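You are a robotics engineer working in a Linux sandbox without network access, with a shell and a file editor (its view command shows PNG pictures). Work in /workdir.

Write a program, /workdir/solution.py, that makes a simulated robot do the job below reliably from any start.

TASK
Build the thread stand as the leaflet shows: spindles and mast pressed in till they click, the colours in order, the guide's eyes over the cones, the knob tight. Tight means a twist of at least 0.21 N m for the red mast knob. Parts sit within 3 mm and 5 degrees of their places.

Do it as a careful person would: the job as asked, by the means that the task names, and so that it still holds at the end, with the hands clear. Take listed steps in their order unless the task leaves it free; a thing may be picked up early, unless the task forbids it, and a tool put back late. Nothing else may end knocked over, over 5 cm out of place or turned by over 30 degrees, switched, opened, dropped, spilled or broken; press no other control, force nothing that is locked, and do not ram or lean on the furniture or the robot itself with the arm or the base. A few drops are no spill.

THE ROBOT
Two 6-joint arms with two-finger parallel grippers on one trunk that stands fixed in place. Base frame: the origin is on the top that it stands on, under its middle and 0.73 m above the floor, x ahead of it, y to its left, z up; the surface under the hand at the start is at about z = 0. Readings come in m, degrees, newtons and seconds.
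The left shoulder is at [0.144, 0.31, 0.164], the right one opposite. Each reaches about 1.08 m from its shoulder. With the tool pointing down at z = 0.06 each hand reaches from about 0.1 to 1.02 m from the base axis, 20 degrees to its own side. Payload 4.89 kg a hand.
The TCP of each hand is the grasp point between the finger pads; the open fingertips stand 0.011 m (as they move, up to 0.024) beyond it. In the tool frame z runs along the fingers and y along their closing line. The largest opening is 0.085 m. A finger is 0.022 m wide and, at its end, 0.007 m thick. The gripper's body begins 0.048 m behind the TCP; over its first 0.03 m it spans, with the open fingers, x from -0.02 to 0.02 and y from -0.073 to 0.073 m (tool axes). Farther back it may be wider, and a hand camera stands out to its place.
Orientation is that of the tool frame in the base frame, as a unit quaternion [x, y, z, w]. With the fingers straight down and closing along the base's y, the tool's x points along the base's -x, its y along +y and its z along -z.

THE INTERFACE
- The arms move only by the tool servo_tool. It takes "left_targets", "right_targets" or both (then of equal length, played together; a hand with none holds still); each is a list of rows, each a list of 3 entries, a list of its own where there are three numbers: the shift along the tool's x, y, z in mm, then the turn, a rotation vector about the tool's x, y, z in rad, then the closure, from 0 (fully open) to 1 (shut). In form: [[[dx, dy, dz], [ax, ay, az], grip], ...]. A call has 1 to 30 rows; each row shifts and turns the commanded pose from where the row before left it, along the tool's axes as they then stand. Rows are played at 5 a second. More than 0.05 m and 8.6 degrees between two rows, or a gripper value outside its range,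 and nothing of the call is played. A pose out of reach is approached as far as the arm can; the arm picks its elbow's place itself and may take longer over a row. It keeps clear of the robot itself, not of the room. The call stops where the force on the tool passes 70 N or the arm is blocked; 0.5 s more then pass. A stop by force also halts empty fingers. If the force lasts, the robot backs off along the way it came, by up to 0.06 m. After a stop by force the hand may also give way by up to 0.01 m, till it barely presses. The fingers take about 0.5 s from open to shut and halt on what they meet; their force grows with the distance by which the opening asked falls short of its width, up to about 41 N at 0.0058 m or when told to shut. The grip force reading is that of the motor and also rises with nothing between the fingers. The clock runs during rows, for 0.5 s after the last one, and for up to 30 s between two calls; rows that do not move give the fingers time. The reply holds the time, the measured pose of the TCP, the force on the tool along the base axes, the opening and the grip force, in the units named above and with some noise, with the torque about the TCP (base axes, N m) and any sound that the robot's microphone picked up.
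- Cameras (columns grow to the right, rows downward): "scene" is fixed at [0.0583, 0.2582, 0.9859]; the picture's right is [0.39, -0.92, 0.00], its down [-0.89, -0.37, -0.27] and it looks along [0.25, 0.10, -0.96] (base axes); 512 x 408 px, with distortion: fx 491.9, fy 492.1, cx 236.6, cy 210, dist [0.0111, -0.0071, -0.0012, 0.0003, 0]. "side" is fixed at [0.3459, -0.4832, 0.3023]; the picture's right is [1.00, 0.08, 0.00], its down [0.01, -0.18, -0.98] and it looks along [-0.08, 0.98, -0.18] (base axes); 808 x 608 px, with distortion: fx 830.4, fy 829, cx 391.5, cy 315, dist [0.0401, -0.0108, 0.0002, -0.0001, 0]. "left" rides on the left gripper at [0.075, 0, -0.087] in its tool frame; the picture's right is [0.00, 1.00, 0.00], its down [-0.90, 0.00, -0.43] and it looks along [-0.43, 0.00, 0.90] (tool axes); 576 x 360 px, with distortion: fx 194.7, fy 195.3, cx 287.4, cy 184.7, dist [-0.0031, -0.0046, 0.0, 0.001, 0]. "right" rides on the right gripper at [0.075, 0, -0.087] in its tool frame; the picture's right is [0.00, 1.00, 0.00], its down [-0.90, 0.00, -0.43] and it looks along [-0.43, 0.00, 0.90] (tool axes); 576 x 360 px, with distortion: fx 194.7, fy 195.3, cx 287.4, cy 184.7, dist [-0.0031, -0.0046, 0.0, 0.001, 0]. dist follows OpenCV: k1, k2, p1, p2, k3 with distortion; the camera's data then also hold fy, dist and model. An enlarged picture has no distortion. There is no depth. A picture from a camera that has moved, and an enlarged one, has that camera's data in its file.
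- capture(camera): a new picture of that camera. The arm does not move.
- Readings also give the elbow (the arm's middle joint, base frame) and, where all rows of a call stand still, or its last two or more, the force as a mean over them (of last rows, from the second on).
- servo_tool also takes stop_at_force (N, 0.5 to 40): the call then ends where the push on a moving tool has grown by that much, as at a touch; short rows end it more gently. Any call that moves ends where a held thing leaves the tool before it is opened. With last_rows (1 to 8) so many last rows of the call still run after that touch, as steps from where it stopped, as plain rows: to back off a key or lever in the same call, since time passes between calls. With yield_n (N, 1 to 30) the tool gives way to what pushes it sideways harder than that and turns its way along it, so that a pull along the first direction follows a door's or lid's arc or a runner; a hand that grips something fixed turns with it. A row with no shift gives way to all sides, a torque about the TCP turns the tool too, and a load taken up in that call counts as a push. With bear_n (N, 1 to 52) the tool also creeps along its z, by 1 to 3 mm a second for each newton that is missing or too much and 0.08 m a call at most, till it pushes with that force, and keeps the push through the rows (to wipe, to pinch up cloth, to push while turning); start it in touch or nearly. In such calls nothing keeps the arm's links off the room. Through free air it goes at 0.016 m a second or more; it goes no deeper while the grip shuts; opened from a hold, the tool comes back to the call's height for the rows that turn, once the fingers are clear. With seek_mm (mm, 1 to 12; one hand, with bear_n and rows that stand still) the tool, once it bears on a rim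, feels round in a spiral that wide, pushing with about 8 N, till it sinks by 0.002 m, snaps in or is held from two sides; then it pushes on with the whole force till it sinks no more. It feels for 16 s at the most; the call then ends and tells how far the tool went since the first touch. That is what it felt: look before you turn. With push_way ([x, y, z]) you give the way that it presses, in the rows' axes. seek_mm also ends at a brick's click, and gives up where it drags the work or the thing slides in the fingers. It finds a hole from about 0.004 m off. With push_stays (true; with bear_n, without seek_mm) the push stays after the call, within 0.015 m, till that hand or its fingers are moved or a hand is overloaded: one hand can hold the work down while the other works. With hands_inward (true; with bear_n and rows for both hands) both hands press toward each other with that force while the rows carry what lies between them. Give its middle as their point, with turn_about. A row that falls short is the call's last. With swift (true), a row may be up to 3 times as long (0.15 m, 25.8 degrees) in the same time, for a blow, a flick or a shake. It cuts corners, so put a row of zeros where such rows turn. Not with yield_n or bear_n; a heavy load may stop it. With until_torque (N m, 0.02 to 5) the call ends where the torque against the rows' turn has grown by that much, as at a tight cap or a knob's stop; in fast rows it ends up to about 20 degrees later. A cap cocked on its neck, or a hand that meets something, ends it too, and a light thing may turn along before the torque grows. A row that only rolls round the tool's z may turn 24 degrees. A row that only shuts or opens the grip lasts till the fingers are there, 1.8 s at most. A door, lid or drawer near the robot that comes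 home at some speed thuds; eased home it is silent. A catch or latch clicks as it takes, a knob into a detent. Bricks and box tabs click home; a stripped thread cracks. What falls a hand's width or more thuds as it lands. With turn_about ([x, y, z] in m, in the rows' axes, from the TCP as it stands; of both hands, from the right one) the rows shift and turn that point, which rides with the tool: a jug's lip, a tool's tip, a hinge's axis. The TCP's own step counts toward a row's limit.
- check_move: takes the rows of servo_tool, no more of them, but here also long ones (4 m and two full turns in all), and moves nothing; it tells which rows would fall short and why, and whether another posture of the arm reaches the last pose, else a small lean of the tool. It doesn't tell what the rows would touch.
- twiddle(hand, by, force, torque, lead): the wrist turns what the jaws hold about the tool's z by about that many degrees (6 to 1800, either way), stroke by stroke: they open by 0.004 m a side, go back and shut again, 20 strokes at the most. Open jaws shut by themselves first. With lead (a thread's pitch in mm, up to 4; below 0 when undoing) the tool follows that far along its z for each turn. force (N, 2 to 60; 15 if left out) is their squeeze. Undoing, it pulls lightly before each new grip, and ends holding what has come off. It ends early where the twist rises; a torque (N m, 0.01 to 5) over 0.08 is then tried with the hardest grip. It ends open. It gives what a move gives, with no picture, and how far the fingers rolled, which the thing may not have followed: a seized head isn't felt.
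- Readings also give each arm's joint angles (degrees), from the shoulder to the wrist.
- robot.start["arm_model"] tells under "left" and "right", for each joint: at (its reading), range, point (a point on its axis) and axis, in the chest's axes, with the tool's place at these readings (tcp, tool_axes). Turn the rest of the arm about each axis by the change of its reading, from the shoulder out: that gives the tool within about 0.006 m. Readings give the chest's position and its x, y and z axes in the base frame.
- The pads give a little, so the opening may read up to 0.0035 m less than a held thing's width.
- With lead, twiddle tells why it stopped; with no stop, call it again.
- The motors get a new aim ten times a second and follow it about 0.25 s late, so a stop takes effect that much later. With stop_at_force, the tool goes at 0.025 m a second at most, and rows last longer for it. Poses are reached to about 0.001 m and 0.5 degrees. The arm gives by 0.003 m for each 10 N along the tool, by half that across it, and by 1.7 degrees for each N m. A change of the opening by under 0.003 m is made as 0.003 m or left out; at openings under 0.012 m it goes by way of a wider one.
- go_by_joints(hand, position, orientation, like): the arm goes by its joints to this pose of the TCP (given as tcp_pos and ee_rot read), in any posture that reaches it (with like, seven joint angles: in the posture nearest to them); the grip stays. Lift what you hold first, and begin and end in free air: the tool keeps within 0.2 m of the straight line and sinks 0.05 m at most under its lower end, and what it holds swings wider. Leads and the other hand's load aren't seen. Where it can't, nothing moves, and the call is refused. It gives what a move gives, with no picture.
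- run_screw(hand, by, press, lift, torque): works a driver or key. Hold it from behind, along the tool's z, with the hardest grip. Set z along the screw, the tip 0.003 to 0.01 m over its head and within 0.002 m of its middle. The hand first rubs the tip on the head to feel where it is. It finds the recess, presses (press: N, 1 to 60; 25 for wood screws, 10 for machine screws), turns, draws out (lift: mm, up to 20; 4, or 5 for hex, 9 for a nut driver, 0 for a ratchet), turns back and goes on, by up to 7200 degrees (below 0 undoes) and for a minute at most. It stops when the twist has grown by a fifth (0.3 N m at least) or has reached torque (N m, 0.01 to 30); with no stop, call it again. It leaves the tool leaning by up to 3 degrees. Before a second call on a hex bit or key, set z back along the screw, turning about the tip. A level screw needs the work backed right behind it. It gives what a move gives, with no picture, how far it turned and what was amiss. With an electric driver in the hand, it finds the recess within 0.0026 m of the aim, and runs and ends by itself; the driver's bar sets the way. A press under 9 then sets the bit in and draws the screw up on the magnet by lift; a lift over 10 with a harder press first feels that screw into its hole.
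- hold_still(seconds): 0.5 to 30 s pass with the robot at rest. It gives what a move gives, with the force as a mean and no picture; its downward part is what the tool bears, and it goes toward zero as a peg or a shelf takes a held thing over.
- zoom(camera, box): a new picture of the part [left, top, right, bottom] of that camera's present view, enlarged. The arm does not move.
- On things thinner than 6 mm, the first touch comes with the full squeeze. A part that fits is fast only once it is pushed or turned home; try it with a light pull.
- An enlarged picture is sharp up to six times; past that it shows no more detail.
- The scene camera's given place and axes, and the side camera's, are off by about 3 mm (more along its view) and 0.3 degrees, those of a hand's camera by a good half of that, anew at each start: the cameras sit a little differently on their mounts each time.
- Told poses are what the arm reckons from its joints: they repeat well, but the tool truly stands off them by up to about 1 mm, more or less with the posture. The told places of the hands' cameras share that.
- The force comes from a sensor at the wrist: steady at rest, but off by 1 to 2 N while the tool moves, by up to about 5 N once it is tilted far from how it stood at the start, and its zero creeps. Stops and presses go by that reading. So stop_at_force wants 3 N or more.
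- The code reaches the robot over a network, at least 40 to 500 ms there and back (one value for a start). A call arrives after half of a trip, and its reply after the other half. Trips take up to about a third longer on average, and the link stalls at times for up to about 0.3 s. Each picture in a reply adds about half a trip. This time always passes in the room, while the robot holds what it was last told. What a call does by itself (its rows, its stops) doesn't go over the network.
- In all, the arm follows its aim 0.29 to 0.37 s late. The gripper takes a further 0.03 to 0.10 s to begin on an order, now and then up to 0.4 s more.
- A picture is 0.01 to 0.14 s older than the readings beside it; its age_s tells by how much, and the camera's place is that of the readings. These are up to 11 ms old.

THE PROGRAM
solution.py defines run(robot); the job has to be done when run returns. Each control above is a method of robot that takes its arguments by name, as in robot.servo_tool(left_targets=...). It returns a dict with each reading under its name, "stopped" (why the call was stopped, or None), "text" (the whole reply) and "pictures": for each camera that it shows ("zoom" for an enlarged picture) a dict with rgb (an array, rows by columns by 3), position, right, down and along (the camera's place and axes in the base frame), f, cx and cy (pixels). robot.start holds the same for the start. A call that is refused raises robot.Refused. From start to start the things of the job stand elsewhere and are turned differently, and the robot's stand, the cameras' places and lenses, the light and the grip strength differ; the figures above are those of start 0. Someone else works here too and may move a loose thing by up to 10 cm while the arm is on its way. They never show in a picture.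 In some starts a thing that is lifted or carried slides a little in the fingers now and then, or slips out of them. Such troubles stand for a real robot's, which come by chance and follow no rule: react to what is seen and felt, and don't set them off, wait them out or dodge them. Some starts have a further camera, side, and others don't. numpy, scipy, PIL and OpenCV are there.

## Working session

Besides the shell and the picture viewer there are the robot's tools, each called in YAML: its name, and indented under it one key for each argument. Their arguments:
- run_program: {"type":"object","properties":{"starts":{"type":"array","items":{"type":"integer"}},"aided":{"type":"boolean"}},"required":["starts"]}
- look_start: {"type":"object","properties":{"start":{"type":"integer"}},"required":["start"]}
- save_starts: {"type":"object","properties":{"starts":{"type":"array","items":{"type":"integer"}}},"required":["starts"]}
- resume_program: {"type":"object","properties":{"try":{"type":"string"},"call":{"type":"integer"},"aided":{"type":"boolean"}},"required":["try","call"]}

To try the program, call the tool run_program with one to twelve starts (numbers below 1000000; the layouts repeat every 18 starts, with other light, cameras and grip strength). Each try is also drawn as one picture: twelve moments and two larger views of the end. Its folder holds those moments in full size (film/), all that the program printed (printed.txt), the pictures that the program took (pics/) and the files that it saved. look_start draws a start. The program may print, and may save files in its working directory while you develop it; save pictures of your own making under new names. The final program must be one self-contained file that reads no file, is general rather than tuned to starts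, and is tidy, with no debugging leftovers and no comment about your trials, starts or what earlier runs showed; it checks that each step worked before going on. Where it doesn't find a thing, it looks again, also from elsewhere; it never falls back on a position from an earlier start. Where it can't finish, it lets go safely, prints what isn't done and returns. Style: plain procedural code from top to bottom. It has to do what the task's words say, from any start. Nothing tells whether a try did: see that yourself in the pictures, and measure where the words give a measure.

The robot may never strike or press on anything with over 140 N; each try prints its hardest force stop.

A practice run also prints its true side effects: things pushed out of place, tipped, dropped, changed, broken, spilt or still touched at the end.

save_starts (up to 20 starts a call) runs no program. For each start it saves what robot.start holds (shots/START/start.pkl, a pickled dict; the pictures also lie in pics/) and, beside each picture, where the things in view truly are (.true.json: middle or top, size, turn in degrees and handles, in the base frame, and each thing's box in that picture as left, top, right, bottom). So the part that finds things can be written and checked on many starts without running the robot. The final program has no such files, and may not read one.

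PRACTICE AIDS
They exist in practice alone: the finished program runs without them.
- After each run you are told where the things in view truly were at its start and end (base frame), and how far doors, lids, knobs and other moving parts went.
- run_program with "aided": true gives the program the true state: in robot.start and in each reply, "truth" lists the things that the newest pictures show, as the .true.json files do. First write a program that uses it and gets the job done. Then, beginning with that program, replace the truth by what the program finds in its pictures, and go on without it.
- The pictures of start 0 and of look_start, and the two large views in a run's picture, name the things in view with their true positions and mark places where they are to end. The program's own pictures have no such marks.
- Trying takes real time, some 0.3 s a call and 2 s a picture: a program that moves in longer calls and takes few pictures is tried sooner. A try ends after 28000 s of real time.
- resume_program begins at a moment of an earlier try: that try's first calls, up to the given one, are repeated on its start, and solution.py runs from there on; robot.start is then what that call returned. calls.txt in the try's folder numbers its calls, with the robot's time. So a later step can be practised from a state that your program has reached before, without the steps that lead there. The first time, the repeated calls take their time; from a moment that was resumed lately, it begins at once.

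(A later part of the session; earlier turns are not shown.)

run_program:
  starts: [18,19,20,21,22,23,24,25,26]
  aided: true

```text
start 18: the program ran to its end; ended at 42 s after 16 calls; force stops 0; side effects: none; picture: runs/012_start18/film.png
truly, at the start (base frame, m): thread stand base middle [0.248, 0.332, 0.021], turned -16.0 degrees; black cone holder middle [0.188, 0.146, 0.018], turned 24.0 degrees; pink thread cone middle [0.484, 0.092, 0.054], turned 87.0 degrees; black cone holder middle [0.305, 0.145, 0.018], turned -95.0 degrees; cream thread cone middle [0.19, 0.036, 0.054], turned 170.0 degrees; black cone holder middle [0.432, 0.248, 0.018], turned -164.0 degrees; teal thread cone middle [0.399, 0.076, 0.054], turned 32.0 degrees; white thread guide middle [0.438, 0.407, 0.009], turned 86.0 degrees; steel spindle middle [0.181, 0.52, 0.055], turned -88.0 degrees; steel spindle middle [0.231, 0.522, 0.055], turned -88.0 degrees; steel spindle middle [0.281, 0.523, 0.055], turned -88.0 degrees; square mast middle [0.334, 0.525, 0.124], turned -88.0 degrees; red mast knob middle [0.291, 0.634, 0.01], turned -128.0 degrees; spindle block middle [0.256, 0.522, 0.017], turned -88.0 degrees; red drum middle [0.425, -0.05, 0.026], turned -90.0 degrees; thread stand leaflet middle [0.629, 0.35, 0.133], turned -90.0 degrees
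truly, at the end (base frame, m): thread stand base middle [0.248, 0.332, 0.021], turned -16.0 degrees; black cone holder middle [0.188, 0.146, 0.018], turned 24.0 degrees; pink thread cone middle [0.484, 0.092, 0.054], turned 87.0 degrees; black cone holder middle [0.305, 0.145, 0.018], turned -95.0 degrees; cream thread cone middle [0.19, 0.036, 0.054], turned 170.0 degrees; black cone holder middle [0.432, 0.248, 0.018], turned -164.0 degrees; teal thread cone middle [0.399, 0.076, 0.054], turned 32.0 degrees; white thread guide middle [0.438, 0.407, 0.009], turned 86.0 degrees; steel spindle middle [0.181, 0.52, 0.055], turned -88.0 degrees; steel spindle middle [0.231, 0.522, 0.055], turned -88.0 degrees; steel spindle middle [0.281, 0.523, 0.055], turned -88.0 degrees; square mast middle [0.334, 0.525, 0.124], turned -88.0 degrees; red mast knob middle [0.291, 0.634, 0.01], turned -128.0 degrees; red drum middle [0.425, -0.05, 0.026], turned -90.0 degrees; spindle block middle [0.256, 0.522, 0.017], turned -88.0 degrees; blue tape roll middle [0.29, -0.05, 0.024], turned -90.0 degrees

start 19: the program ran to its end; ended at 41 s after 16 calls; force stops 0; side effects: none; picture: runs/012_start19/film.png
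truly, at the start (base frame, m): thread stand base middle [0.248, 0.2, 0.021], turned -90.0 degrees; black cone holder middle [0.112, 0.14, 0.018], turned 179.0 degrees; pink thread cone middle [0.411, -0.1, 0.054], turned -141.0 degrees; black cone holder middle [0.26, -0.054, 0.018], turned 3.0 degrees; cream thread cone middle [0.243, 0.025, 0.054], turned 112.0 degrees; black cone holder middle [0.387, 0.07, 0.018], turned -67.0 degrees; teal thread cone middle [0.134, 0.032, 0.054], turned -54.0 degrees; white thread guide middle [0.395, 0.209, 0.009], turned 112.0 degrees; steel spindle middle [0.249, 0.371, 0.055], turned -92.0 degrees; steel spindle middle [0.299, 0.369, 0.055], turned -92.0 degrees; steel spindle middle [0.349, 0.368, 0.055], turned -92.0 degrees; square mast middle [0.402, 0.366, 0.124], turned -92.0 degrees; red mast knob middle [0.343, 0.444, 0.01], turned -12.0 degrees; spindle block middle [0.324, 0.368, 0.017], turned -92.0 degrees; thread stand leaflet middle [0.579, 0.2, 0.133], turned -90.0 degrees; red drum middle [0.375, -0.2, 0.026], turned -90.0 degrees
truly, at the end (base frame, m): thread stand base middle [0.248, 0.2, 0.021], turned -90.0 degrees; black cone holder middle [0.112, 0.14, 0.018], turned 179.0 degrees; pink thread cone middle [0.411, -0.1, 0.054], turned -141.0 degrees; black cone holder middle [0.26, -0.054, 0.018], turned 3.0 degrees; cream thread cone middle [0.243, 0.025, 0.054], turned 112.0 degrees; black cone holder middle [0.387, 0.07, 0.018], turned -67.0 degrees; teal thread cone middle [0.134, 0.032, 0.054], turned -54.0 degrees; white thread guide middle [0.395, 0.209, 0.009], turned 112.0 degrees; steel spindle middle [0.249, 0.371, 0.055], turned -92.0 degrees; steel spindle middle [0.299, 0.369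, 0.055], turned -92.0 degrees; steel spindle middle [0.349, 0.368, 0.055], turned -92.0 degrees; square mast middle [0.402, 0.366, 0.124], turned -92.0 degrees; red mast knob middle [0.343, 0.444, 0.01], turned -12.0 degrees; spindle block middle [0.324, 0.368, 0.017], turned -92.0 degrees; thread stand leaflet middle [0.579, 0.2, 0.133], turned -90.0 degrees; red drum middle [0.375, -0.2, 0.026], turned -90.0 degrees

start 20: the program ran to its end; ended at 37 s after 16 calls; force stops 0; side effects: none; picture: runs/012_start20/film.png
truly, at the start (base frame, m): thread stand base middle [0.301, 0.244, 0.021], turned -89.0 degrees; black cone holder middle [0.307, 0.03, 0.018], turned -79.0 degrees; pink thread cone middle [0.47, -0.005, 0.054], turned 168.0 degrees; black cone holder middle [0.163, 0.301, 0.018], turned -111.0 degrees; cream thread cone middle [0.122, 0.09, 0.054], turned -78.0 degrees; black cone holder middle [0.461, 0.101, 0.018], turned -78.0 degrees; teal thread cone middle [0.301, -0.061, 0.054], turned 0.0 degrees; white thread guide middle [0.441, 0.247, 0.009], turned -82.0 degrees; steel spindle middle [0.198, 0.425, 0.055], turned -98.0 degrees; steel spindle middle [0.248, 0.417, 0.055], turned -98.0 degrees; steel spindle middle [0.297, 0.41, 0.055], turned -98.0 degrees; square mast middle [0.349, 0.402, 0.124], turned -98.0 degrees; red mast knob middle [0.474, 0.505, 0.01], turned 108.0 degrees; spindle block middle [0.272, 0.414, 0.017], turned -98.0 degrees; red drum middle [0.425, -0.15, 0.026], turned -90.0 degrees; thread stand leaflet middle [0.618, 0.259, 0.133], turned -91.0 degrees
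truly, at the end (base frame, m): thread stand base middle [0.301, 0.244, 0.021], turned -89.0 degrees; black cone holder middle [0.307, 0.03, 0.018], turned -79.0 degrees; pink thread cone middle [0.47, -0.005, 0.054], turned 168.0 degrees; black cone holder middle [0.163, 0.301, 0.018], turned -111.0 degrees; cream thread cone middle [0.122, 0.09, 0.054], turned -78.0 degrees; black cone holder middle [0.461, 0.101, 0.018], turned -78.0 degrees; teal thread cone middle [0.301, -0.061, 0.054], turned 0.0 degrees; white thread guide middle [0.441, 0.247, 0.009], turned -82.0 degrees; steel spindle middle [0.198, 0.425, 0.055], turned -98.0 degrees; steel spindle middle [0.248, 0.417, 0.055], turned -98.0 degrees; steel spindle middle [0.297, 0.41, 0.055], turned -98.0 degrees; square mast middle [0.349, 0.402, 0.124], turned -98.0 degrees; red mast knob middle [0.474, 0.505, 0.01], turned 108.0 degrees; spindle block middle [0.272, 0.414, 0.017], turned -98.0 degrees; red drum middle [0.425, -0.15, 0.026], turned -90.0 degrees; thread stand leaflet middle [0.618, 0.259, 0.133], turned -91.0 degrees

start 21: the program ran to its end; ended at 37 s after 16 calls; force stops 0; side effects: none; picture: runs/012_start21/film.png
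truly, at the start (base frame, m): thread stand base middle [0.273, 0.351, 0.021], turned 76.0 degrees; black cone holder middle [0.163, 0.177, 0.018], turned 70.0 degrees; pink thread cone middle [0.442, 0.207, 0.054], turned -60.0 degrees; black cone holder middle [0.353, 0.183, 0.018], turned -99.0 degrees; cream thread cone middle [0.261, 0.151, 0.054], turned -134.0 degrees; black cone holder middle [0.467, 0.089, 0.018], turned -178.0 degrees; teal thread cone middle [0.052, 0.152, 0.054], turned 117.0 degrees; white thread guide middle [0.451, 0.391, 0.009], turned -95.0 degrees; steel spindle middle [0.255, 0.559, 0.055], turned -94.0 degrees; steel spindle middle [0.304, 0.555, 0.055], turned -94.0 degrees; steel spindle middle [0.354, 0.551, 0.055], turned -94.0 degrees; square mast middle [0.407, 0.547, 0.124], turned -94.0 degrees; red mast knob middle [0.407, 0.625, 0.01], turned 83.0 degrees; red drum middle [0.425, -0.05, 0.026], turned -90.0 degrees; spindle block middle [0.329, 0.553, 0.017], turned -94.0 degrees; blue tape roll middle [0.29, -0.05, 0.024], turned -90.0 degrees
truly, at the end (base frame, m): thread stand base middle [0.273, 0.351, 0.021], turned 76.0 degrees; black cone holder middle [0.163, 0.177, 0.018], turned 70.0 degrees; pink thread cone middle [0.442, 0.207, 0.054], turned -60.0 degrees; black cone holder middle [0.353, 0.183, 0.018], turned -99.0 degrees; cream thread cone middle [0.261, 0.151, 0.054], turned -134.0 degrees; black cone holder middle [0.467, 0.089, 0.018], turned -178.0 degrees; teal thread cone middle [0.052, 0.152, 0.054], turned 117.0 degrees; white thread guide middle [0.451, 0.391, 0.009], turned -95.0 degrees; steel spindle middle [0.255, 0.559, 0.055], turned -94.0 degrees; steel spindle middle [0.304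, 0.555, 0.055], turned -94.0 degrees; steel spindle middle [0.354, 0.551, 0.055], turned -94.0 degrees; square mast middle [0.407, 0.547, 0.124], turned -94.0 degrees; red mast knob middle [0.407, 0.625, 0.01], turned 83.0 degrees; red drum middle [0.425, -0.05, 0.026], turned -90.0 degrees; spindle block middle [0.329, 0.553, 0.017], turned -94.0 degrees; blue tape roll middle [0.29, -0.05, 0.024], turned -90.0 degrees

start 22: the program ran to its end; ended at 36 s after 16 calls; force stops 0; side effects: none; picture: runs/012_start22/film.png
truly, at the start (base frame, m): thread stand base middle [0.305, 0.254, 0.021], turned -90.0 degrees; black cone holder middle [0.174, 0.047, 0.018], turned 161.0 degrees; pink thread cone middle [0.446, 0.091, 0.054], turned -19.0 degrees; black cone holder middle [0.415, -0.014, 0.018], turned 74.0 degrees; cream thread cone middle [0.354, 0.097, 0.054], turned -21.0 degrees; black cone holder middle [0.191, 0.207, 0.018], turned -10.0 degrees; teal thread cone middle [0.087, 0.131, 0.054], turned -149.0 degrees; white thread guide middle [0.44, 0.231, 0.009], turned -90.0 degrees; steel spindle middle [0.294, 0.436, 0.055], turned -85.0 degrees; steel spindle middle [0.344, 0.441, 0.055], turned -85.0 degrees; steel spindle middle [0.394, 0.445, 0.055], turned -85.0 degrees; square mast middle [0.446, 0.45, 0.124], turned -85.0 degrees; red mast knob middle [0.203, 0.294, 0.01], turned -3.0 degrees; thread stand leaflet middle [0.61, 0.229, 0.133], turned -92.0 degrees; spindle block middle [0.369, 0.443, 0.017], turned -85.0 degrees; red drum middle [0.425, -0.15, 0.026], turned -90.0 degrees
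truly, at the end (base frame, m): thread stand base middle [0.305, 0.254, 0.021], turned -90.0 degrees; black cone holder middle [0.174, 0.047, 0.018], turned 161.0 degrees; pink thread cone middle [0.446, 0.091, 0.054], turned -19.0 degrees; black cone holder middle [0.415, -0.014, 0.018], turned 74.0 degrees; cream thread cone middle [0.354, 0.097, 0.054], turned -21.0 degrees; black cone holder middle [0.191, 0.207, 0.018], turned -10.0 degrees; teal thread cone middle [0.087, 0.131, 0.054], turned -149.0 degrees; white thread guide middle [0.44, 0.231, 0.009], turned -90.0 degrees; steel spindle middle [0.294, 0.436, 0.055], turned -85.0 degrees; steel spindle middle [0.344, 0.441, 0.055], turned -85.0 degrees; steel spindle middle [0.394, 0.445, 0.055], turned -85.0 degrees; square mast middle [0.446, 0.45, 0.124], turned -85.0 degrees; red mast knob middle [0.203, 0.294, 0.01], turned -3.0 degrees; spindle block middle [0.369, 0.443, 0.017], turned -85.0 degrees; thread stand leaflet middle [0.61, 0.229, 0.133], turned -92.0 degrees; red drum middle [0.425, -0.15, 0.026], turned -90.0 degrees

start 23: the program ran to its end; ended at 40 s after 16 calls; force stops 0; side effects: none; picture: runs/012_start23/film.png
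truly, at the start (base frame, m): thread stand base middle [0.267, 0.289, 0.021], turned 172.0 degrees; black cone holder middle [0.359, 0.035, 0.018], turned -85.0 degrees; pink thread cone middle [0.471, 0.025, 0.054], turned 143.0 degrees; black cone holder middle [0.095, 0.163, 0.018], turned -135.0 degrees; cream thread cone middle [0.289, 0.134, 0.054], turned 66.0 degrees; black cone holder middle [0.451, 0.12, 0.018], turned -142.0 degrees; teal thread cone middle [0.161, 0.018, 0.054], turned 138.0 degrees; white thread guide middle [0.453, 0.26, 0.009], turned -79.0 degrees; steel spindle middle [0.248, 0.49, 0.055], turned -117.0 degrees; steel spindle middle [0.292, 0.468, 0.055], turned -117.0 degrees; steel spindle middle [0.337, 0.446, 0.055], turned -117.0 degrees; square mast middle [0.385, 0.422, 0.124], turned -117.0 degrees; red mast knob middle [0.486, 0.489, 0.01], turned 174.0 degrees; spindle block middle [0.315, 0.457, 0.017], turned -117.0 degrees; thread stand leaflet middle [0.626, 0.245, 0.133], turned -91.0 degrees; red drum middle [0.425, -0.15, 0.026], turned -90.0 degrees
truly, at the end (base frame, m): thread stand base middle [0.267, 0.289, 0.021], turned 172.0 degrees; black cone holder middle [0.359, 0.035, 0.018], turned -85.0 degrees; pink thread cone middle [0.471, 0.025, 0.054], turned 143.0 degrees; black cone holder middle [0.095, 0.163, 0.018], turned -135.0 degrees; cream thread cone middle [0.289, 0.134, 0.054], turned 66.0 degrees; black cone holder middle [0.451, 0.12, 0.018], turned -142.0 degrees; teal thread cone middle [0.161, 0.018, 0.054], turned 138.0 degrees; white thread guide middle [0.453, 0.26, 0.009], turned -79.0 degrees; steel spindle middle [0.248, 0.49, 0.055], turned -117.0 degrees; steel spindle middle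 [0.292, 0.468, 0.055], turned -117.0 degrees; steel spindle middle [0.337, 0.446, 0.055], turned -117.0 degrees; square mast middle [0.385, 0.422, 0.124], turned -117.0 degrees; red mast knob middle [0.486, 0.489, 0.01], turned 174.0 degrees; spindle block middle [0.315, 0.457, 0.017], turned -117.0 degrees; thread stand leaflet middle [0.626, 0.245, 0.133], turned -91.0 degrees; red drum middle [0.425, -0.15, 0.026], turned -90.0 degrees

start 24: the program ran to its end; ended at 38 s after 16 calls; force stops 0; side effects: none; picture: runs/012_start24/film.png
truly, at the start (base frame, m): thread stand base middle [0.234, 0.253, 0.021], turned 167.0 degrees; black cone holder middle [0.22, 0.1, 0.018], turned 112.0 degrees; pink thread cone middle [0.457, -0.042, 0.054], turned -121.0 degrees; black cone holder middle [0.312, 0.044, 0.018], turned -101.0 degrees; cream thread cone middle [0.262, -0.032, 0.054], turned 91.0 degrees; black cone holder middle [0.422, 0.099, 0.018], turned 91.0 degrees; teal thread cone middle [0.131, 0.001, 0.054], turned 161.0 degrees; white thread guide middle [0.44, 0.25, 0.009], turned -88.0 degrees; steel spindle middle [0.268, 0.396, 0.055], turned -78.0 degrees; steel spindle middle [0.317, 0.407, 0.055], turned -78.0 degrees; steel spindle middle [0.366, 0.417, 0.055], turned -78.0 degrees; square mast middle [0.417, 0.429, 0.124], turned -78.0 degrees; red mast knob middle [0.402, 0.523, 0.01], turned 57.0 degrees; spindle block middle [0.341, 0.412, 0.017], turned -78.0 degrees; thread stand leaflet middle [0.614, 0.225, 0.133], turned -93.0 degrees; red drum middle [0.425, -0.15, 0.026], turned -90.0 degrees
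truly, at the end (base frame, m): thread stand base middle [0.234, 0.253, 0.021], turned 167.0 degrees; black cone holder middle [0.22, 0.1, 0.018], turned 112.0 degrees; pink thread cone middle [0.457, -0.042, 0.054], turned -121.0 degrees; black cone holder middle [0.312, 0.044, 0.018], turned -101.0 degrees; cream thread cone middle [0.262, -0.032, 0.054], turned 91.0 degrees; black cone holder middle [0.422, 0.099, 0.018], turned 91.0 degrees; teal thread cone middle [0.131, 0.001, 0.054], turned 161.0 degrees; white thread guide middle [0.44, 0.25, 0.009], turned -88.0 degrees; steel spindle middle [0.268, 0.396, 0.055], turned -78.0 degrees; steel spindle middle [0.317, 0.407, 0.055], turned -78.0 degrees; steel spindle middle [0.366, 0.417, 0.055], turned -78.0 degrees; square mast middle [0.417, 0.429, 0.124], turned -78.0 degrees; red mast knob middle [0.402, 0.523, 0.01], turned 57.0 degrees; spindle block middle [0.341, 0.412, 0.017], turned -78.0 degrees; thread stand leaflet middle [0.614, 0.225, 0.133], turned -93.0 degrees; red drum middle [0.425, -0.15, 0.026], turned -90.0 degrees

start 25: the program ran to its end; ended at 41 s after 16 calls; force stops 0; side effects: none; picture: runs/012_start25/film.png
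truly, at the start (base frame, m): thread stand base middle [0.234, 0.232, 0.021], turned 9.0 degrees; black cone holder middle [0.253, 0.074, 0.018], turned -124.0 degrees; pink thread cone middle [0.494, -0.035, 0.054], turned -159.0 degrees; black cone holder middle [0.356, 0.02, 0.018], turned 173.0 degrees; cream thread cone middle [0.28, -0.038, 0.054], turned 89.0 degrees; black cone holder middle [0.454, 0.123, 0.018], turned -109.0 degrees; teal thread cone middle [0.068, 0.082, 0.054], turned 76.0 degrees; white thread guide middle [0.435, 0.282, 0.009], turned -96.0 degrees; steel spindle middle [0.235, 0.48, 0.055], turned -95.0 degrees; steel spindle middle [0.285, 0.475, 0.055], turned -95.0 degrees; steel spindle middle [0.335, 0.471, 0.055], turned -95.0 degrees; square mast middle [0.387, 0.466, 0.124], turned -95.0 degrees; red mast knob middle [0.29, 0.382, 0.01], turned -148.0 degrees; spindle block middle [0.31, 0.473, 0.017], turned -95.0 degrees; thread stand leaflet middle [0.631, 0.288, 0.133], turned -90.0 degrees; red drum middle [0.425, -0.15, 0.026], turned -90.0 degrees
truly, at the end (base frame, m): thread stand base middle [0.234, 0.232, 0.021], turned 9.0 degrees; black cone holder middle [0.253, 0.074, 0.018], turned -124.0 degrees; pink thread cone middle [0.494, -0.035, 0.054], turned -159.0 degrees; black cone holder middle [0.356, 0.02, 0.018], turned 173.0 degrees; cream thread cone middle [0.28, -0.038, 0.054], turned 89.0 degrees; black cone holder middle [0.454, 0.123, 0.018], turned -109.0 degrees; teal thread cone middle [0.068, 0.082, 0.054], turned 76.0 degrees; white thread guide middle [0.435, 0.282, 0.009], turned -96.0 degrees; steel spindle middle [0.235, 0.48, 0.055], turned -95.0 degrees; steel spindle middle [0.285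, 0.475, 0.055], turned -95.0 degrees; steel spindle middle [0.335, 0.471, 0.055], turned -95.0 degrees; square mast middle [0.387, 0.466, 0.124], turned -95.0 degrees; red mast knob middle [0.29, 0.382, 0.01], turned -148.0 degrees; spindle block middle [0.31, 0.473, 0.017], turned -95.0 degrees; red drum middle [0.425, -0.15, 0.026], turned -90.0 degrees; blue tape roll middle [0.29, -0.15, 0.024], turned -90.0 degrees

start 26: the program ran to its end; ended at 40 s after 16 calls; force stops 0; side effects: none; picture: runs/012_start26/film.png
truly, at the start (base frame, m): thread stand base middle [0.326, 0.336, 0.021], turned -91.0 degrees; black cone holder middle [0.052, 0.225, 0.018], turned 137.0 degrees; pink thread cone middle [0.37, 0.128, 0.054], turned -14.0 degrees; black cone holder middle [0.462, 0.079, 0.018], turned 147.0 degrees; cream thread cone middle [0.259, 0.15, 0.054], turned 7.0 degrees; black cone holder middle [0.208, 0.36, 0.018], turned 96.0 degrees; teal thread cone middle [0.607, 0.086, 0.054], turned -176.0 degrees; white thread guide middle [0.458, 0.446, 0.009], turned 85.0 degrees; steel spindle middle [0.158, 0.575, 0.055], turned -94.0 degrees; steel spindle middle [0.208, 0.571, 0.055], turned -94.0 degrees; steel spindle middle [0.258, 0.568, 0.055], turned -94.0 degrees; square mast middle [0.311, 0.564, 0.124], turned -94.0 degrees; red mast knob middle [0.447, 0.596, 0.01], turned -6.0 degrees; thread stand leaflet middle [0.63, 0.361, 0.133], turned -90.0 degrees; spindle block middle [0.233, 0.57, 0.017], turned -94.0 degrees; red drum middle [0.425, -0.05, 0.026], turned -90.0 degrees
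truly, at the end (base frame, m): thread stand base middle [0.326, 0.336, 0.021], turned -91.0 degrees; black cone holder middle [0.052, 0.225, 0.018], turned 137.0 degrees; pink thread cone middle [0.37, 0.128, 0.054], turned -14.0 degrees; black cone holder middle [0.462, 0.079, 0.018], turned 147.0 degrees; cream thread cone middle [0.259, 0.15, 0.054], turned 7.0 degrees; black cone holder middle [0.208, 0.36, 0.018], turned 96.0 degrees; teal thread cone middle [0.607, 0.086, 0.054], turned -176.0 degrees; white thread guide middle [0.458, 0.446, 0.009], turned 85.0 degrees; steel spindle middle [0.158, 0.575, 0.055], turned -94.0 degrees; steel spindle middle [0.208, 0.571, 0.055], turned -94.0 degrees; steel spindle middle [0.258, 0.568, 0.055], turned -94.0 degrees; square mast middle [0.311, 0.564, 0.124], turned -94.0 degrees; red mast knob middle [0.447, 0.596, 0.01], turned -6.0 degrees; red drum middle [0.425, -0.05, 0.026], turned -90.0 degrees; blue tape roll middle [0.29, -0.05, 0.024], turned -90.0 degrees; thread stand leaflet middle [0.63, 0.361, 0.133], turned -90.0 degrees
```

```bash
cd /workdir && ls && wc -l src/*.py dev/*.py
```

```text
dev
lg.sh
mont.py
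pics
runs
shots
solution.py
src
start0
tab.py
v
  156 src/10_geometry.py
   30 src/20_shapes.py
  173 src/30_vision.py
  179 src/40_arms.py
  225 src/50_paths.py
   99 src/60_looking.py
   77 src/70_grips.py
   40 dev/aid.py
   56 dev/dims.py
   17 dev/feas.py
   17 dev/feas2.py
   13 dev/knob.py
    8 dev/lay.py
   23 dev/leafs.py
   14 dev/off.py
   20 dev/plot.py
   19 dev/rect.py
   32 dev/tools.py
    8 dev/v1.py
   15 dev/v2.py
   27 dev/x1.py
   36 dev/x2.py
   32 dev/x3.py
   63 dev/x4.py
   67 dev/x5.py
   50 dev/x5lib.py
   30 dev/x6.py
   12 dev/x7.py
   43 dev/x_lib.py
 1581 total
```

```bash
cd /workdir && cat src/10_geometry.py src/20_shapes.py src/30_vision.py
```

```text
"""Builds the thread stand: spindles, cone holders, cones, mast, guide and knob, in the leaflet's order.

Parts are found by fitting their edge models to pictures. Every grasp and path is planned against a model of
both arms and of what was seen on the table. Lengths are in metres, angles in radians, poses are 4x4 matrices.
"""
import cv2
import numpy as np
from scipy.spatial.transform import Rotation

MM = 0.001
DEG = np.pi / 180
X, Y, Z = np.eye(3)
HANDS = ("left", "right")


# ---------------------------------------------------------------- poses

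def turn(axis, angle):
    return Rotation.from_rotvec(np.asarray(axis, float) * angle).as_matrix()


def pose(position=(0, 0, 0), rotation=np.eye(3)):
    T = np.eye(4)
    T[:3, :3] = rotation
    T[:3, 3] = position
    return T


def inverse(T):
    return pose(-T[:3, :3].T @ T[:3, 3], T[:3, :3].T)


def apply(T, points):
    return np.asarray(points) @ T[:3, :3].T + T[:3, 3]


def shifted(T, by):
    return pose(T[:3, 3] + by, T[:3, :3])


def rotvec(R):
    return Rotation.from_matrix(R).as_rotvec()


def yaw_of(T):
    return np.arctan2(T[1, 0], T[0, 0])


def lean_of(T):
    return np.arccos(np.clip(T[2, 2], -1, 1))


def unit(v):
    return v / np.maximum(np.linalg.norm(v, axis=-1, keepdims=True), 1e-12)


def distance(a, b):
    return float(np.linalg.norm(a[:3, 3] - b[:3, 3]))


def between(A, B, share):
    """The pose at this share of the straight way from A to B."""
    return pose(A[:3, 3] + share * (B[:3, 3] - A[:3, 3]),
                A[:3, :3] @ turn(rotvec(A[:3, :3].T @ B[:3, :3]), share))


# ---------------------------------------------------------------- shapes of the parts (given in mm)
# A shape holds edge points with their directions, tapers (whose outlines depend on the view),
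# convex solids that hide what is behind them, and blocks (boxes and cylinders) for collision checks.

def shape(points=(), tangents=(), tapers=(), solids=(), blocks=()):
    return dict(points=np.reshape(points, (-1, 3)), tangents=np.reshape(tangents, (-1, 3)),
                tapers=list(tapers), solids=list(solids), blocks=list(blocks))


def join(*shapes):
    return shape(np.vstack([s["points"] for s in shapes]), np.vstack([s["tangents"] for s in shapes]),
                 *[sum((s[key] for s in shapes), []) for key in ("tapers", "solids", "blocks")])


def moved(s, T):
    R = T[:3, :3]
    return shape(apply(T, s["points"]), s["tangents"] @ R.T,
                 [(apply(T, a), ra, apply(T, b), rb) for a, ra, b, rb in s["tapers"]],
                 [(n @ R.T, d + n @ R.T @ T[:3, 3]) for n, d in s["solids"]],
                 [(T @ frame, half, is_round) for frame, half, is_round in s["blocks"]])


def at(s, x=0, y=0, z=0):
    return moved(s, pose(np.array([x, y, z]) * MM))


def line(a, b, step=2.5):
    a, b = np.array(a, float), np.array(b, float)
    n = max(1, int(np.linalg.norm(b - a) / step))
    return shape((a + np.outer((np.arange(n) + 0.5) / n, b - a)) * MM, np.tile(unit(b - a), (n, 1)))


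def outline(corners, z, step=2.5):
    return join(*[line((*a, z), (*b, z), step) for a, b in zip(corners, corners[1:] + corners[:1])])


def ring(radius, z):
    a = np.linspace(0, 2 * np.pi, int(np.clip(radius * 2.2, 16, 48)), endpoint=False)
    return shape(np.stack([radius * np.cos(a), radius * np.sin(a), z + 0 * a], 1) * MM,
                 np.stack([-np.sin(a), np.cos(a), 0 * a], 1))


def rectangle(wide, deep):
    return [(-wide / 2, -deep / 2), (wide / 2, -deep / 2), (wide / 2, deep / 2), (-wide / 2, deep / 2)]


def prism(corners, z0, z1):
    """The solid over a convex outline that runs counterclockwise."""
    c = np.array(corners, float)
    side = unit(np.roll(c, -1, 0) - c)
    normals = np.stack([side[:, 1], -side[:, 0], 0 * side[:, 0]], 1)
    return shape(solids=[(np.vstack([normals, Z, -Z]), np.r_[(normals[:, :2] * c).sum(1), z1, -z0] * MM)])


def block(wide, deep, z0, z1, is_round=False):
    return shape(blocks=[(pose(Z * (z0 + z1) / 2 * MM), np.array([wide, deep, z1 - z0]) / 2 * MM, is_round)])


def bar(wide, deep, z0, z1, step=2.5):
    c = rectangle(wide, deep)
    return join(outline(c, z0, step), outline(c, z1, step), prism(c, z0, z1), block(wide, deep, z0, z1),
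                *[line((*p, z0), (*p, z1), 1.5 * step) for p in c])


def taper(r0, z0, r1, z1):
    a = np.linspace(0, 2 * np.pi, 12, endpoint=False)
    slope = (r0 - r1) / (z1 - z0)
    normals = np.stack([np.cos(a), np.sin(a), slope + 0 * a], 1)
    solid = (np.vstack([normals, Z, -Z]), np.r_[0 * a + 0.96 * r0 + slope * z0, z1, -z0] * MM)
    wide = 2 * max(r0, r1)
    return join(shape(tapers=[(Z * z0 * MM, r0 * MM, Z * z1 * MM, r1 * MM)], solids=[solid]),
                block(wide, wide, z0, z1, True))


def disc(r0, z0, r1, z1):
    return join(taper(r0, z0, r1, z1), ring(r0, z0), ring(r1, z1))


def rounded(corners, radii):
    """An outline whose corners are replaced by arcs."""
    c = np.array(corners, float)
    out = []
    for before, here, after, radius in zip(np.roll(c, 1, 0), c, np.roll(c, -1, 0), radii):
        u, v = unit(before - here), unit(after - here)
        half = np.arccos(u @ v) / 2
        middle = here + unit(u + v) * radius / np.sin(half)
        first = np.arctan2(*(here + u * radius / np.tan(half) - middle)[::-1])
        for a in first + np.linspace(0, np.pi - 2 * half, 2 + int((np.pi - 2 * half) / 0.35)):
            out.append(tuple(middle + radius * np.array([np.cos(a), np.sin(a)])))
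    return out


def below(s, z):
    """The same shape, hiding nothing above z, so that the rim of a chamfered hole stays in view."""
    return dict(s, solids=[(n, np.r_[d[:-2], z * MM, d[-1]]) for n, d in s["solids"]])


SOCKET_X, SOCKET_Y, MAST_Y = (-68, 0, 68), -24.6, 39.4      # on the base, whose y points to the mast
RACK_X = (-75.5, -25.5, 24.5, 77.5)                         # three spindles, then the mast
PLATE = rounded([(-105, -62.5), (105, -62.5), (105, 27.3), (29.7, 62.5), (-29.7, 62.5), (-105, 27.3)],
                [22, 30, 20, 20, 20, 20])
BOSS = join(below(taper(13, 16, 12, 33.6), 31.5), ring(12, 33.6), ring(5.15, 32.4))
EYE = join(disc(9, 0, 9, 9), ring(2.8, 9), ring(2.8, 0))
LOBES = [tuple((15.2 + 0.8 * np.cos(8 * a)) * np.array([np.cos(a), np.sin(a)])) for a in np.arange(48) * np.pi / 24]
SHAPES = {
    "base": join(outline(PLATE, 14, 5), prism(PLATE, 0, 14), at(block(210, 90, 0, 16), 0, -17.5),
                 at(block(130, 36, 0, 16), 0, 45), *[at(BOSS, x, SOCKET_Y) for x in SOCKET_X],
                 at(join(below(bar(24.8, 24.8, 16, 42), 39.5), outline(rectangle(14.5, 14.5), 40.3)), 0, MAST_Y)),
    "spindle": join(dict(taper(5, 0.8, 5, 89.2), blocks=[]), block(10, 10, 0, 90, True), ring(4.5, 0.2), ring(4.5, 89.8)),
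    "holder": join(disc(28, 0, 28, 4), taper(17, 4, 17, 17), taper(17, 17, 13.5, 36), ring(17, 4),
                   ring(13.5, 36), ring(5.4, 36), ring(5.4, 0)),
    "cone": join(taper(26, 0, 26, 6), ring(26, 0), taper(26, 6, 20, 95), ring(20, 95), disc(10.5, 95, 9, 108),
                 ring(5.9, 108)),
    "mast": join(bar(14, 14, 0, 200, 4), bar(10, 10, 200, 216), taper(2.9, 216, 2.9, 228), ring(2.2, 228)),
    "guide": join(bar(25, 25, 0, 18), outline(rectangle(10.5, 10.5), 18), at(bar(12, 43, 0, 8), 0, -34),
                  *[at(bar(51, 9.7, 0, 8.3), x, -64) for x in (-34, 34)], *[at(EYE, x, -64) for x in SOCKET_X]),
    "knob": join(outline(LOBES, 18.5), outline(LOBES, 1), dict(taper(14.4, 0, 14.4, 18.5), tapers=[], blocks=[]),
                 block(32, 32, 0, 20, True)),
    "rack": bar(210, 60, 0, 34, 6),
}


# ---------------------------------------------------------------- fitting shapes to pictures

def make_view(picture, mount=np.eye(4)):
    """A picture without distortion, with its camera's pose; mount corrects that pose in the camera's axes."""
    rgb, f, middle = picture["rgb"], picture["f"], np.array([picture["cx"], picture["cy"]])
    if "dist" in picture:
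        lens = np.array([[f, 0, middle[0]], [0, picture.get("fy", f), middle[1]], [0, 0, 1]])
        ideal = np.array([[f, 0, middle[0]], [0, f, middle[1]], [0, 0, 1]])
        maps = cv2.initUndistortRectifyMap(lens, np.array(picture["dist"]), None, ideal, rgb.shape[1::-1], 5)
        rgb = cv2.remap(rgb, *maps, cv2.INTER_CUBIC, borderMode=cv2.BORDER_REPLICATE)
    axes = np.stack([picture["right"], picture["down"], picture["along"]], 1)
    told = pose(picture["position"], Rotation.from_matrix(axes).as_matrix())
    image = cv2.GaussianBlur(rgb.astype(np.float32), (0, 0), 0.7)
    gx, gy = cv2.Scharr(image, -1, 1, 0) / 32, cv2.Scharr(image, -1, 0, 1) / 32
    grain = float(np.median(np.sqrt((gx ** 2 + gy ** 2).sum(2))))
    return dict(image=image, gx=gx, gy=gy, grain=max(grain, 0.8), f=f, middle=middle, told=told,
                camera=told @ mount, size=np.array(rgb.shape[1::-1]), hiders=[], mask=None)


def project(view, points):
    """Pixels and depths of points."""
    p = (points - view["camera"][:3, 3]) @ view["camera"][:3, :3]
    return view["middle"] + view["f"] * p[..., :2] / np.maximum(p[..., 2:], 1e-3), p[..., 2]


def unproject(view, pixels, height):
    """Where the rays through pixels meet a level plane."""
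    pixels = np.asarray(pixels, float)
    rays = np.concatenate([(pixels - view["middle"]) / view["f"], np.ones(pixels.shape[:-1] + (1,))], -1)
    rays = rays @ view["camera"][:3, :3].T
    eye = view["camera"][:3, 3]
    return eye + rays * ((height - eye[2]) / np.minimum(rays[..., 2:], -1e-3))


def sample(image, pixels):
    flat = pixels.reshape(len(pixels), -1, 2).astype(np.float32)
    values = cv2.remap(image, flat, None, cv2.INTER_LINEAR, borderMode=cv2.BORDER_REPLICATE)
    return values.reshape(pixels.shape[:-1] + image.shape[2:])


def hidden(points, eye, solids):
    """Which points cannot be seen from the eye because of these solids."""
    out = np.zeros(len(points), bool)
    for normals, offsets in solids:
        start = points @ normals.T - (offsets - 0.25 * MM)
        end = eye @ normals.T - (offsets - 0.25 * MM)
        with np.errstate(divide="ignore", invalid="ignore"):
            cross = start / (start - end)
        enter = np.where(start > 0, np.where(end > 0, 2, cross), 0).max(1)
        leave = np.where(end > 0, np.where(start > 0, -1, cross), 1).min(1)
        out |= enter < leave
    return out


def in_sight(view, points, solids=()):
    pixels, depth = project(view, points)
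    seen = (depth > 0.02) & (pixels > 3).all(1) & (pixels < view["size"] - 4).all(1)
    if view["mask"] is not None:
        seen[seen] = view["mask"][pixels[seen, 1].astype(int), pixels[seen, 0].astype(int)] == 0
    seen[seen] = ~hidden(points[seen], view["camera"][:3, 3], list(solids) + view["hiders"])
    return seen


def edges_of(s, eye):
    """Edge points and directions of a shape, with the outlines of its tapers as seen from the eye."""
    points, tangents = [s["points"]], [s["tangents"]]
    for a, ra, b, rb in s["tapers"]:
        length = np.linalg.norm(b - a)
        axis, slope = (b - a) / length, (ra - rb) / length
        along = (eye - a) @ axis
        across = eye - a - along * axis
        cosine = (ra - slope * along) / max(np.linalg.norm(across), 1e-6)
        if abs(cosine) < 0.98:
            n = max(1, int(length / (3 * MM)))
            for sign in (-1, 1):
                out = cosine * unit(across) + sign * np.sqrt(1 - cosine ** 2) * np.cross(axis, unit(across))
                run = b + rb * out - a - ra * out
                points.append(a + ra * out + np.outer((np.arange(n) + 0.5) / n, run))
                tangents.append(np.tile(unit(run), (n, 1)))
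    return np.vstack(points), np.vstack(tangents)


def visible_edges(view, s, others=()):
    """Visible edge points of a placed shape, their directions, and their share of what could be in view."""
    eye = view["camera"][:3, 3]
    points, tangents = edges_of(s, eye)
    facing = ~hidden(points, eye, s["solids"]) & (np.abs((unit(points - eye) * tangents).sum(1)) < 0.97)
    points, tangents = points[facing], tangents[facing]
    seen = in_sight(view, points, others)
    return points[seen], tangents[seen], seen.mean() if len(seen) else 0.0


def edge_pixels(view, points, tangents):
    """Pixels, normals in the picture, and pixels per metre of edge points."""
    pixels, depth = project(view, points)
    way = unit(project(view, points + 1e-4 * tangents)[0] - pixels)
    return pixels, np.stack([way[:, 1], -way[:, 0]], 1), view["f"] / depth


def seek_edges(view, pixels, normals, reach):
    """For each pixel, the offset along its normal to the likeliest edge within reach, and that edge's strength."""
    steps = np.arange(-np.ceil(reach) - 1, np.ceil(reach) + 1.1, 0.5 if reach < 6 else 1.0)
    ways = np.stack([-normals[:, 1], normals[:, 0]], 1)
    slope = 0
    for aside in (-1.5, 0, 1.5):
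        spots = (pixels + aside * ways)[:, None] + steps[:, None] * normals[:, None]
        slope = slope + (sample(view["gx"], spots) * normals[:, None, :1]
                         + sample(view["gy"], spots) * normals[:, None, 1:]) / 3
    power = np.linalg.norm(slope, axis=2) / view["grain"]
    before, here, after = power[:, :-2], power[:, 1:-1], power[:, 2:]
    peaks = np.where((here >= before) & (here > after), here, 0)
    best = (peaks / (peaks + 4) * np.exp(-0.7 * (steps[1:-1] / reach) ** 2)).argmax(1)
    a, b, c = (v[np.arange(len(best)), best] for v in (before, here, after))
    offsets = steps[1:-1][best] + (steps[1] - steps[0]) * np.clip(0.5 * (a - c) / np.minimum(a - 2 * b + c, -1e-6), -1, 1)
    return offsets, peaks[np.arange(len(best)), best]


def edge_terms(view, points, tangents, reach):
    """Weighted equations that pull edge points onto the picture's edges: a gradient per point and a misfit."""
    pixels, normals, scale = edge_pixels(view, points, tangents)
    reach = max(reach * float(np.median(scale)), 2.0)
    offsets, power = seek_edges(view, pixels, normals, reach)
    weights = np.clip((power - 1.2) / 3, 0, 1) * np.maximum(1 - (offsets / (reach + 0.5)) ** 2, 0) ** 2
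    inside = np.concatenate([normals, -((pixels - view["middle"]) * normals).sum(1, keepdims=True) / view["f"]], 1)
    gradients = scale[:, None] * inside @ view["camera"][:3, :3].T
    noise = np.hypot(max(1.5, reach / 2), 0.4 * MM * scale)
    return gradients * (np.sqrt(weights) / noise)[:, None], offsets * np.sqrt(weights) / noise


def twisted(T, twist):
    return pose(T[:3, 3] + twist[:3], turn(twist[3:], 1) @ T[:3, :3])


def fit(s, T, views, spread, reaches=(3, 2, 1.2, 0.8, 0.6), others=(), axes=np.eye(3), pivot=(0, 0, 0)):
    """Moves a shape from pose T till its edges lie on those of the views.

    spread says how far the pivot may shift along, and the shape turn about, each of the axes (mm and degrees).
    """
    s, T = at(s, *-np.array(pivot) / MM), T @ pose(pivot)
    frame = np.kron(np.eye(2), axes)
    prior = frame @ np.diag(1 / (np.array(spread) * np.repeat([MM, DEG], 3)) ** 2) @ frame.T
    first = T
    for reach in reaches:
        placed = moved(s, T)
        edges = [(view, apply(inverse(T), p), t @ T[:3, :3])
                 for view in views for p, t, _ in [visible_edges(view, placed, others)] if len(p)]
        for _ in range(3):
            H = prior.copy()
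            g = -prior @ np.r_[T[:3, 3] - first[:3, 3], rotvec(T[:3, :3] @ first[:3, :3].T)]
            for view, points, tangents in edges:
                points = apply(T, points)
                gradients, misfit = edge_terms(view, points, tangents @ T[:3, :3].T, reach * MM)
                J = np.hstack([gradients, np.cross(points - T[:3, 3], gradients)])
                H, g = H + J.T @ J, g + J.T @ misfit
            T = twisted(T, np.linalg.solve(H, g))
    return T @ pose(-np.array(pivot))


def agreement(s, T, views, others=()):
    """How well the views show a shape at T (0 to 1), and how many full sights of it they amount to."""
    total = weight = sights = 0.0
    for view in views:
        points, tangents, share = visible_edges(view, moved(s, T), others)
        if len(points) >= 8:
            pixels, normals, scale = edge_pixels(view, points, tangents)
            near = max(1.0, 0.5 * MM * float(np.median(scale)))
            offsets, power = seek_edges(view, pixels, normals, near)
            hits = np.clip((power - 1.2) / 1.5, 0, 1) * (np.abs(offsets) < near)
            sharp = share * min(float(np.median(scale)), 2000)
            total, weight, sights = total + sharp * hits.mean(), weight + sharp, sights + share
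    return total / max(weight, 1e-9), sights
```

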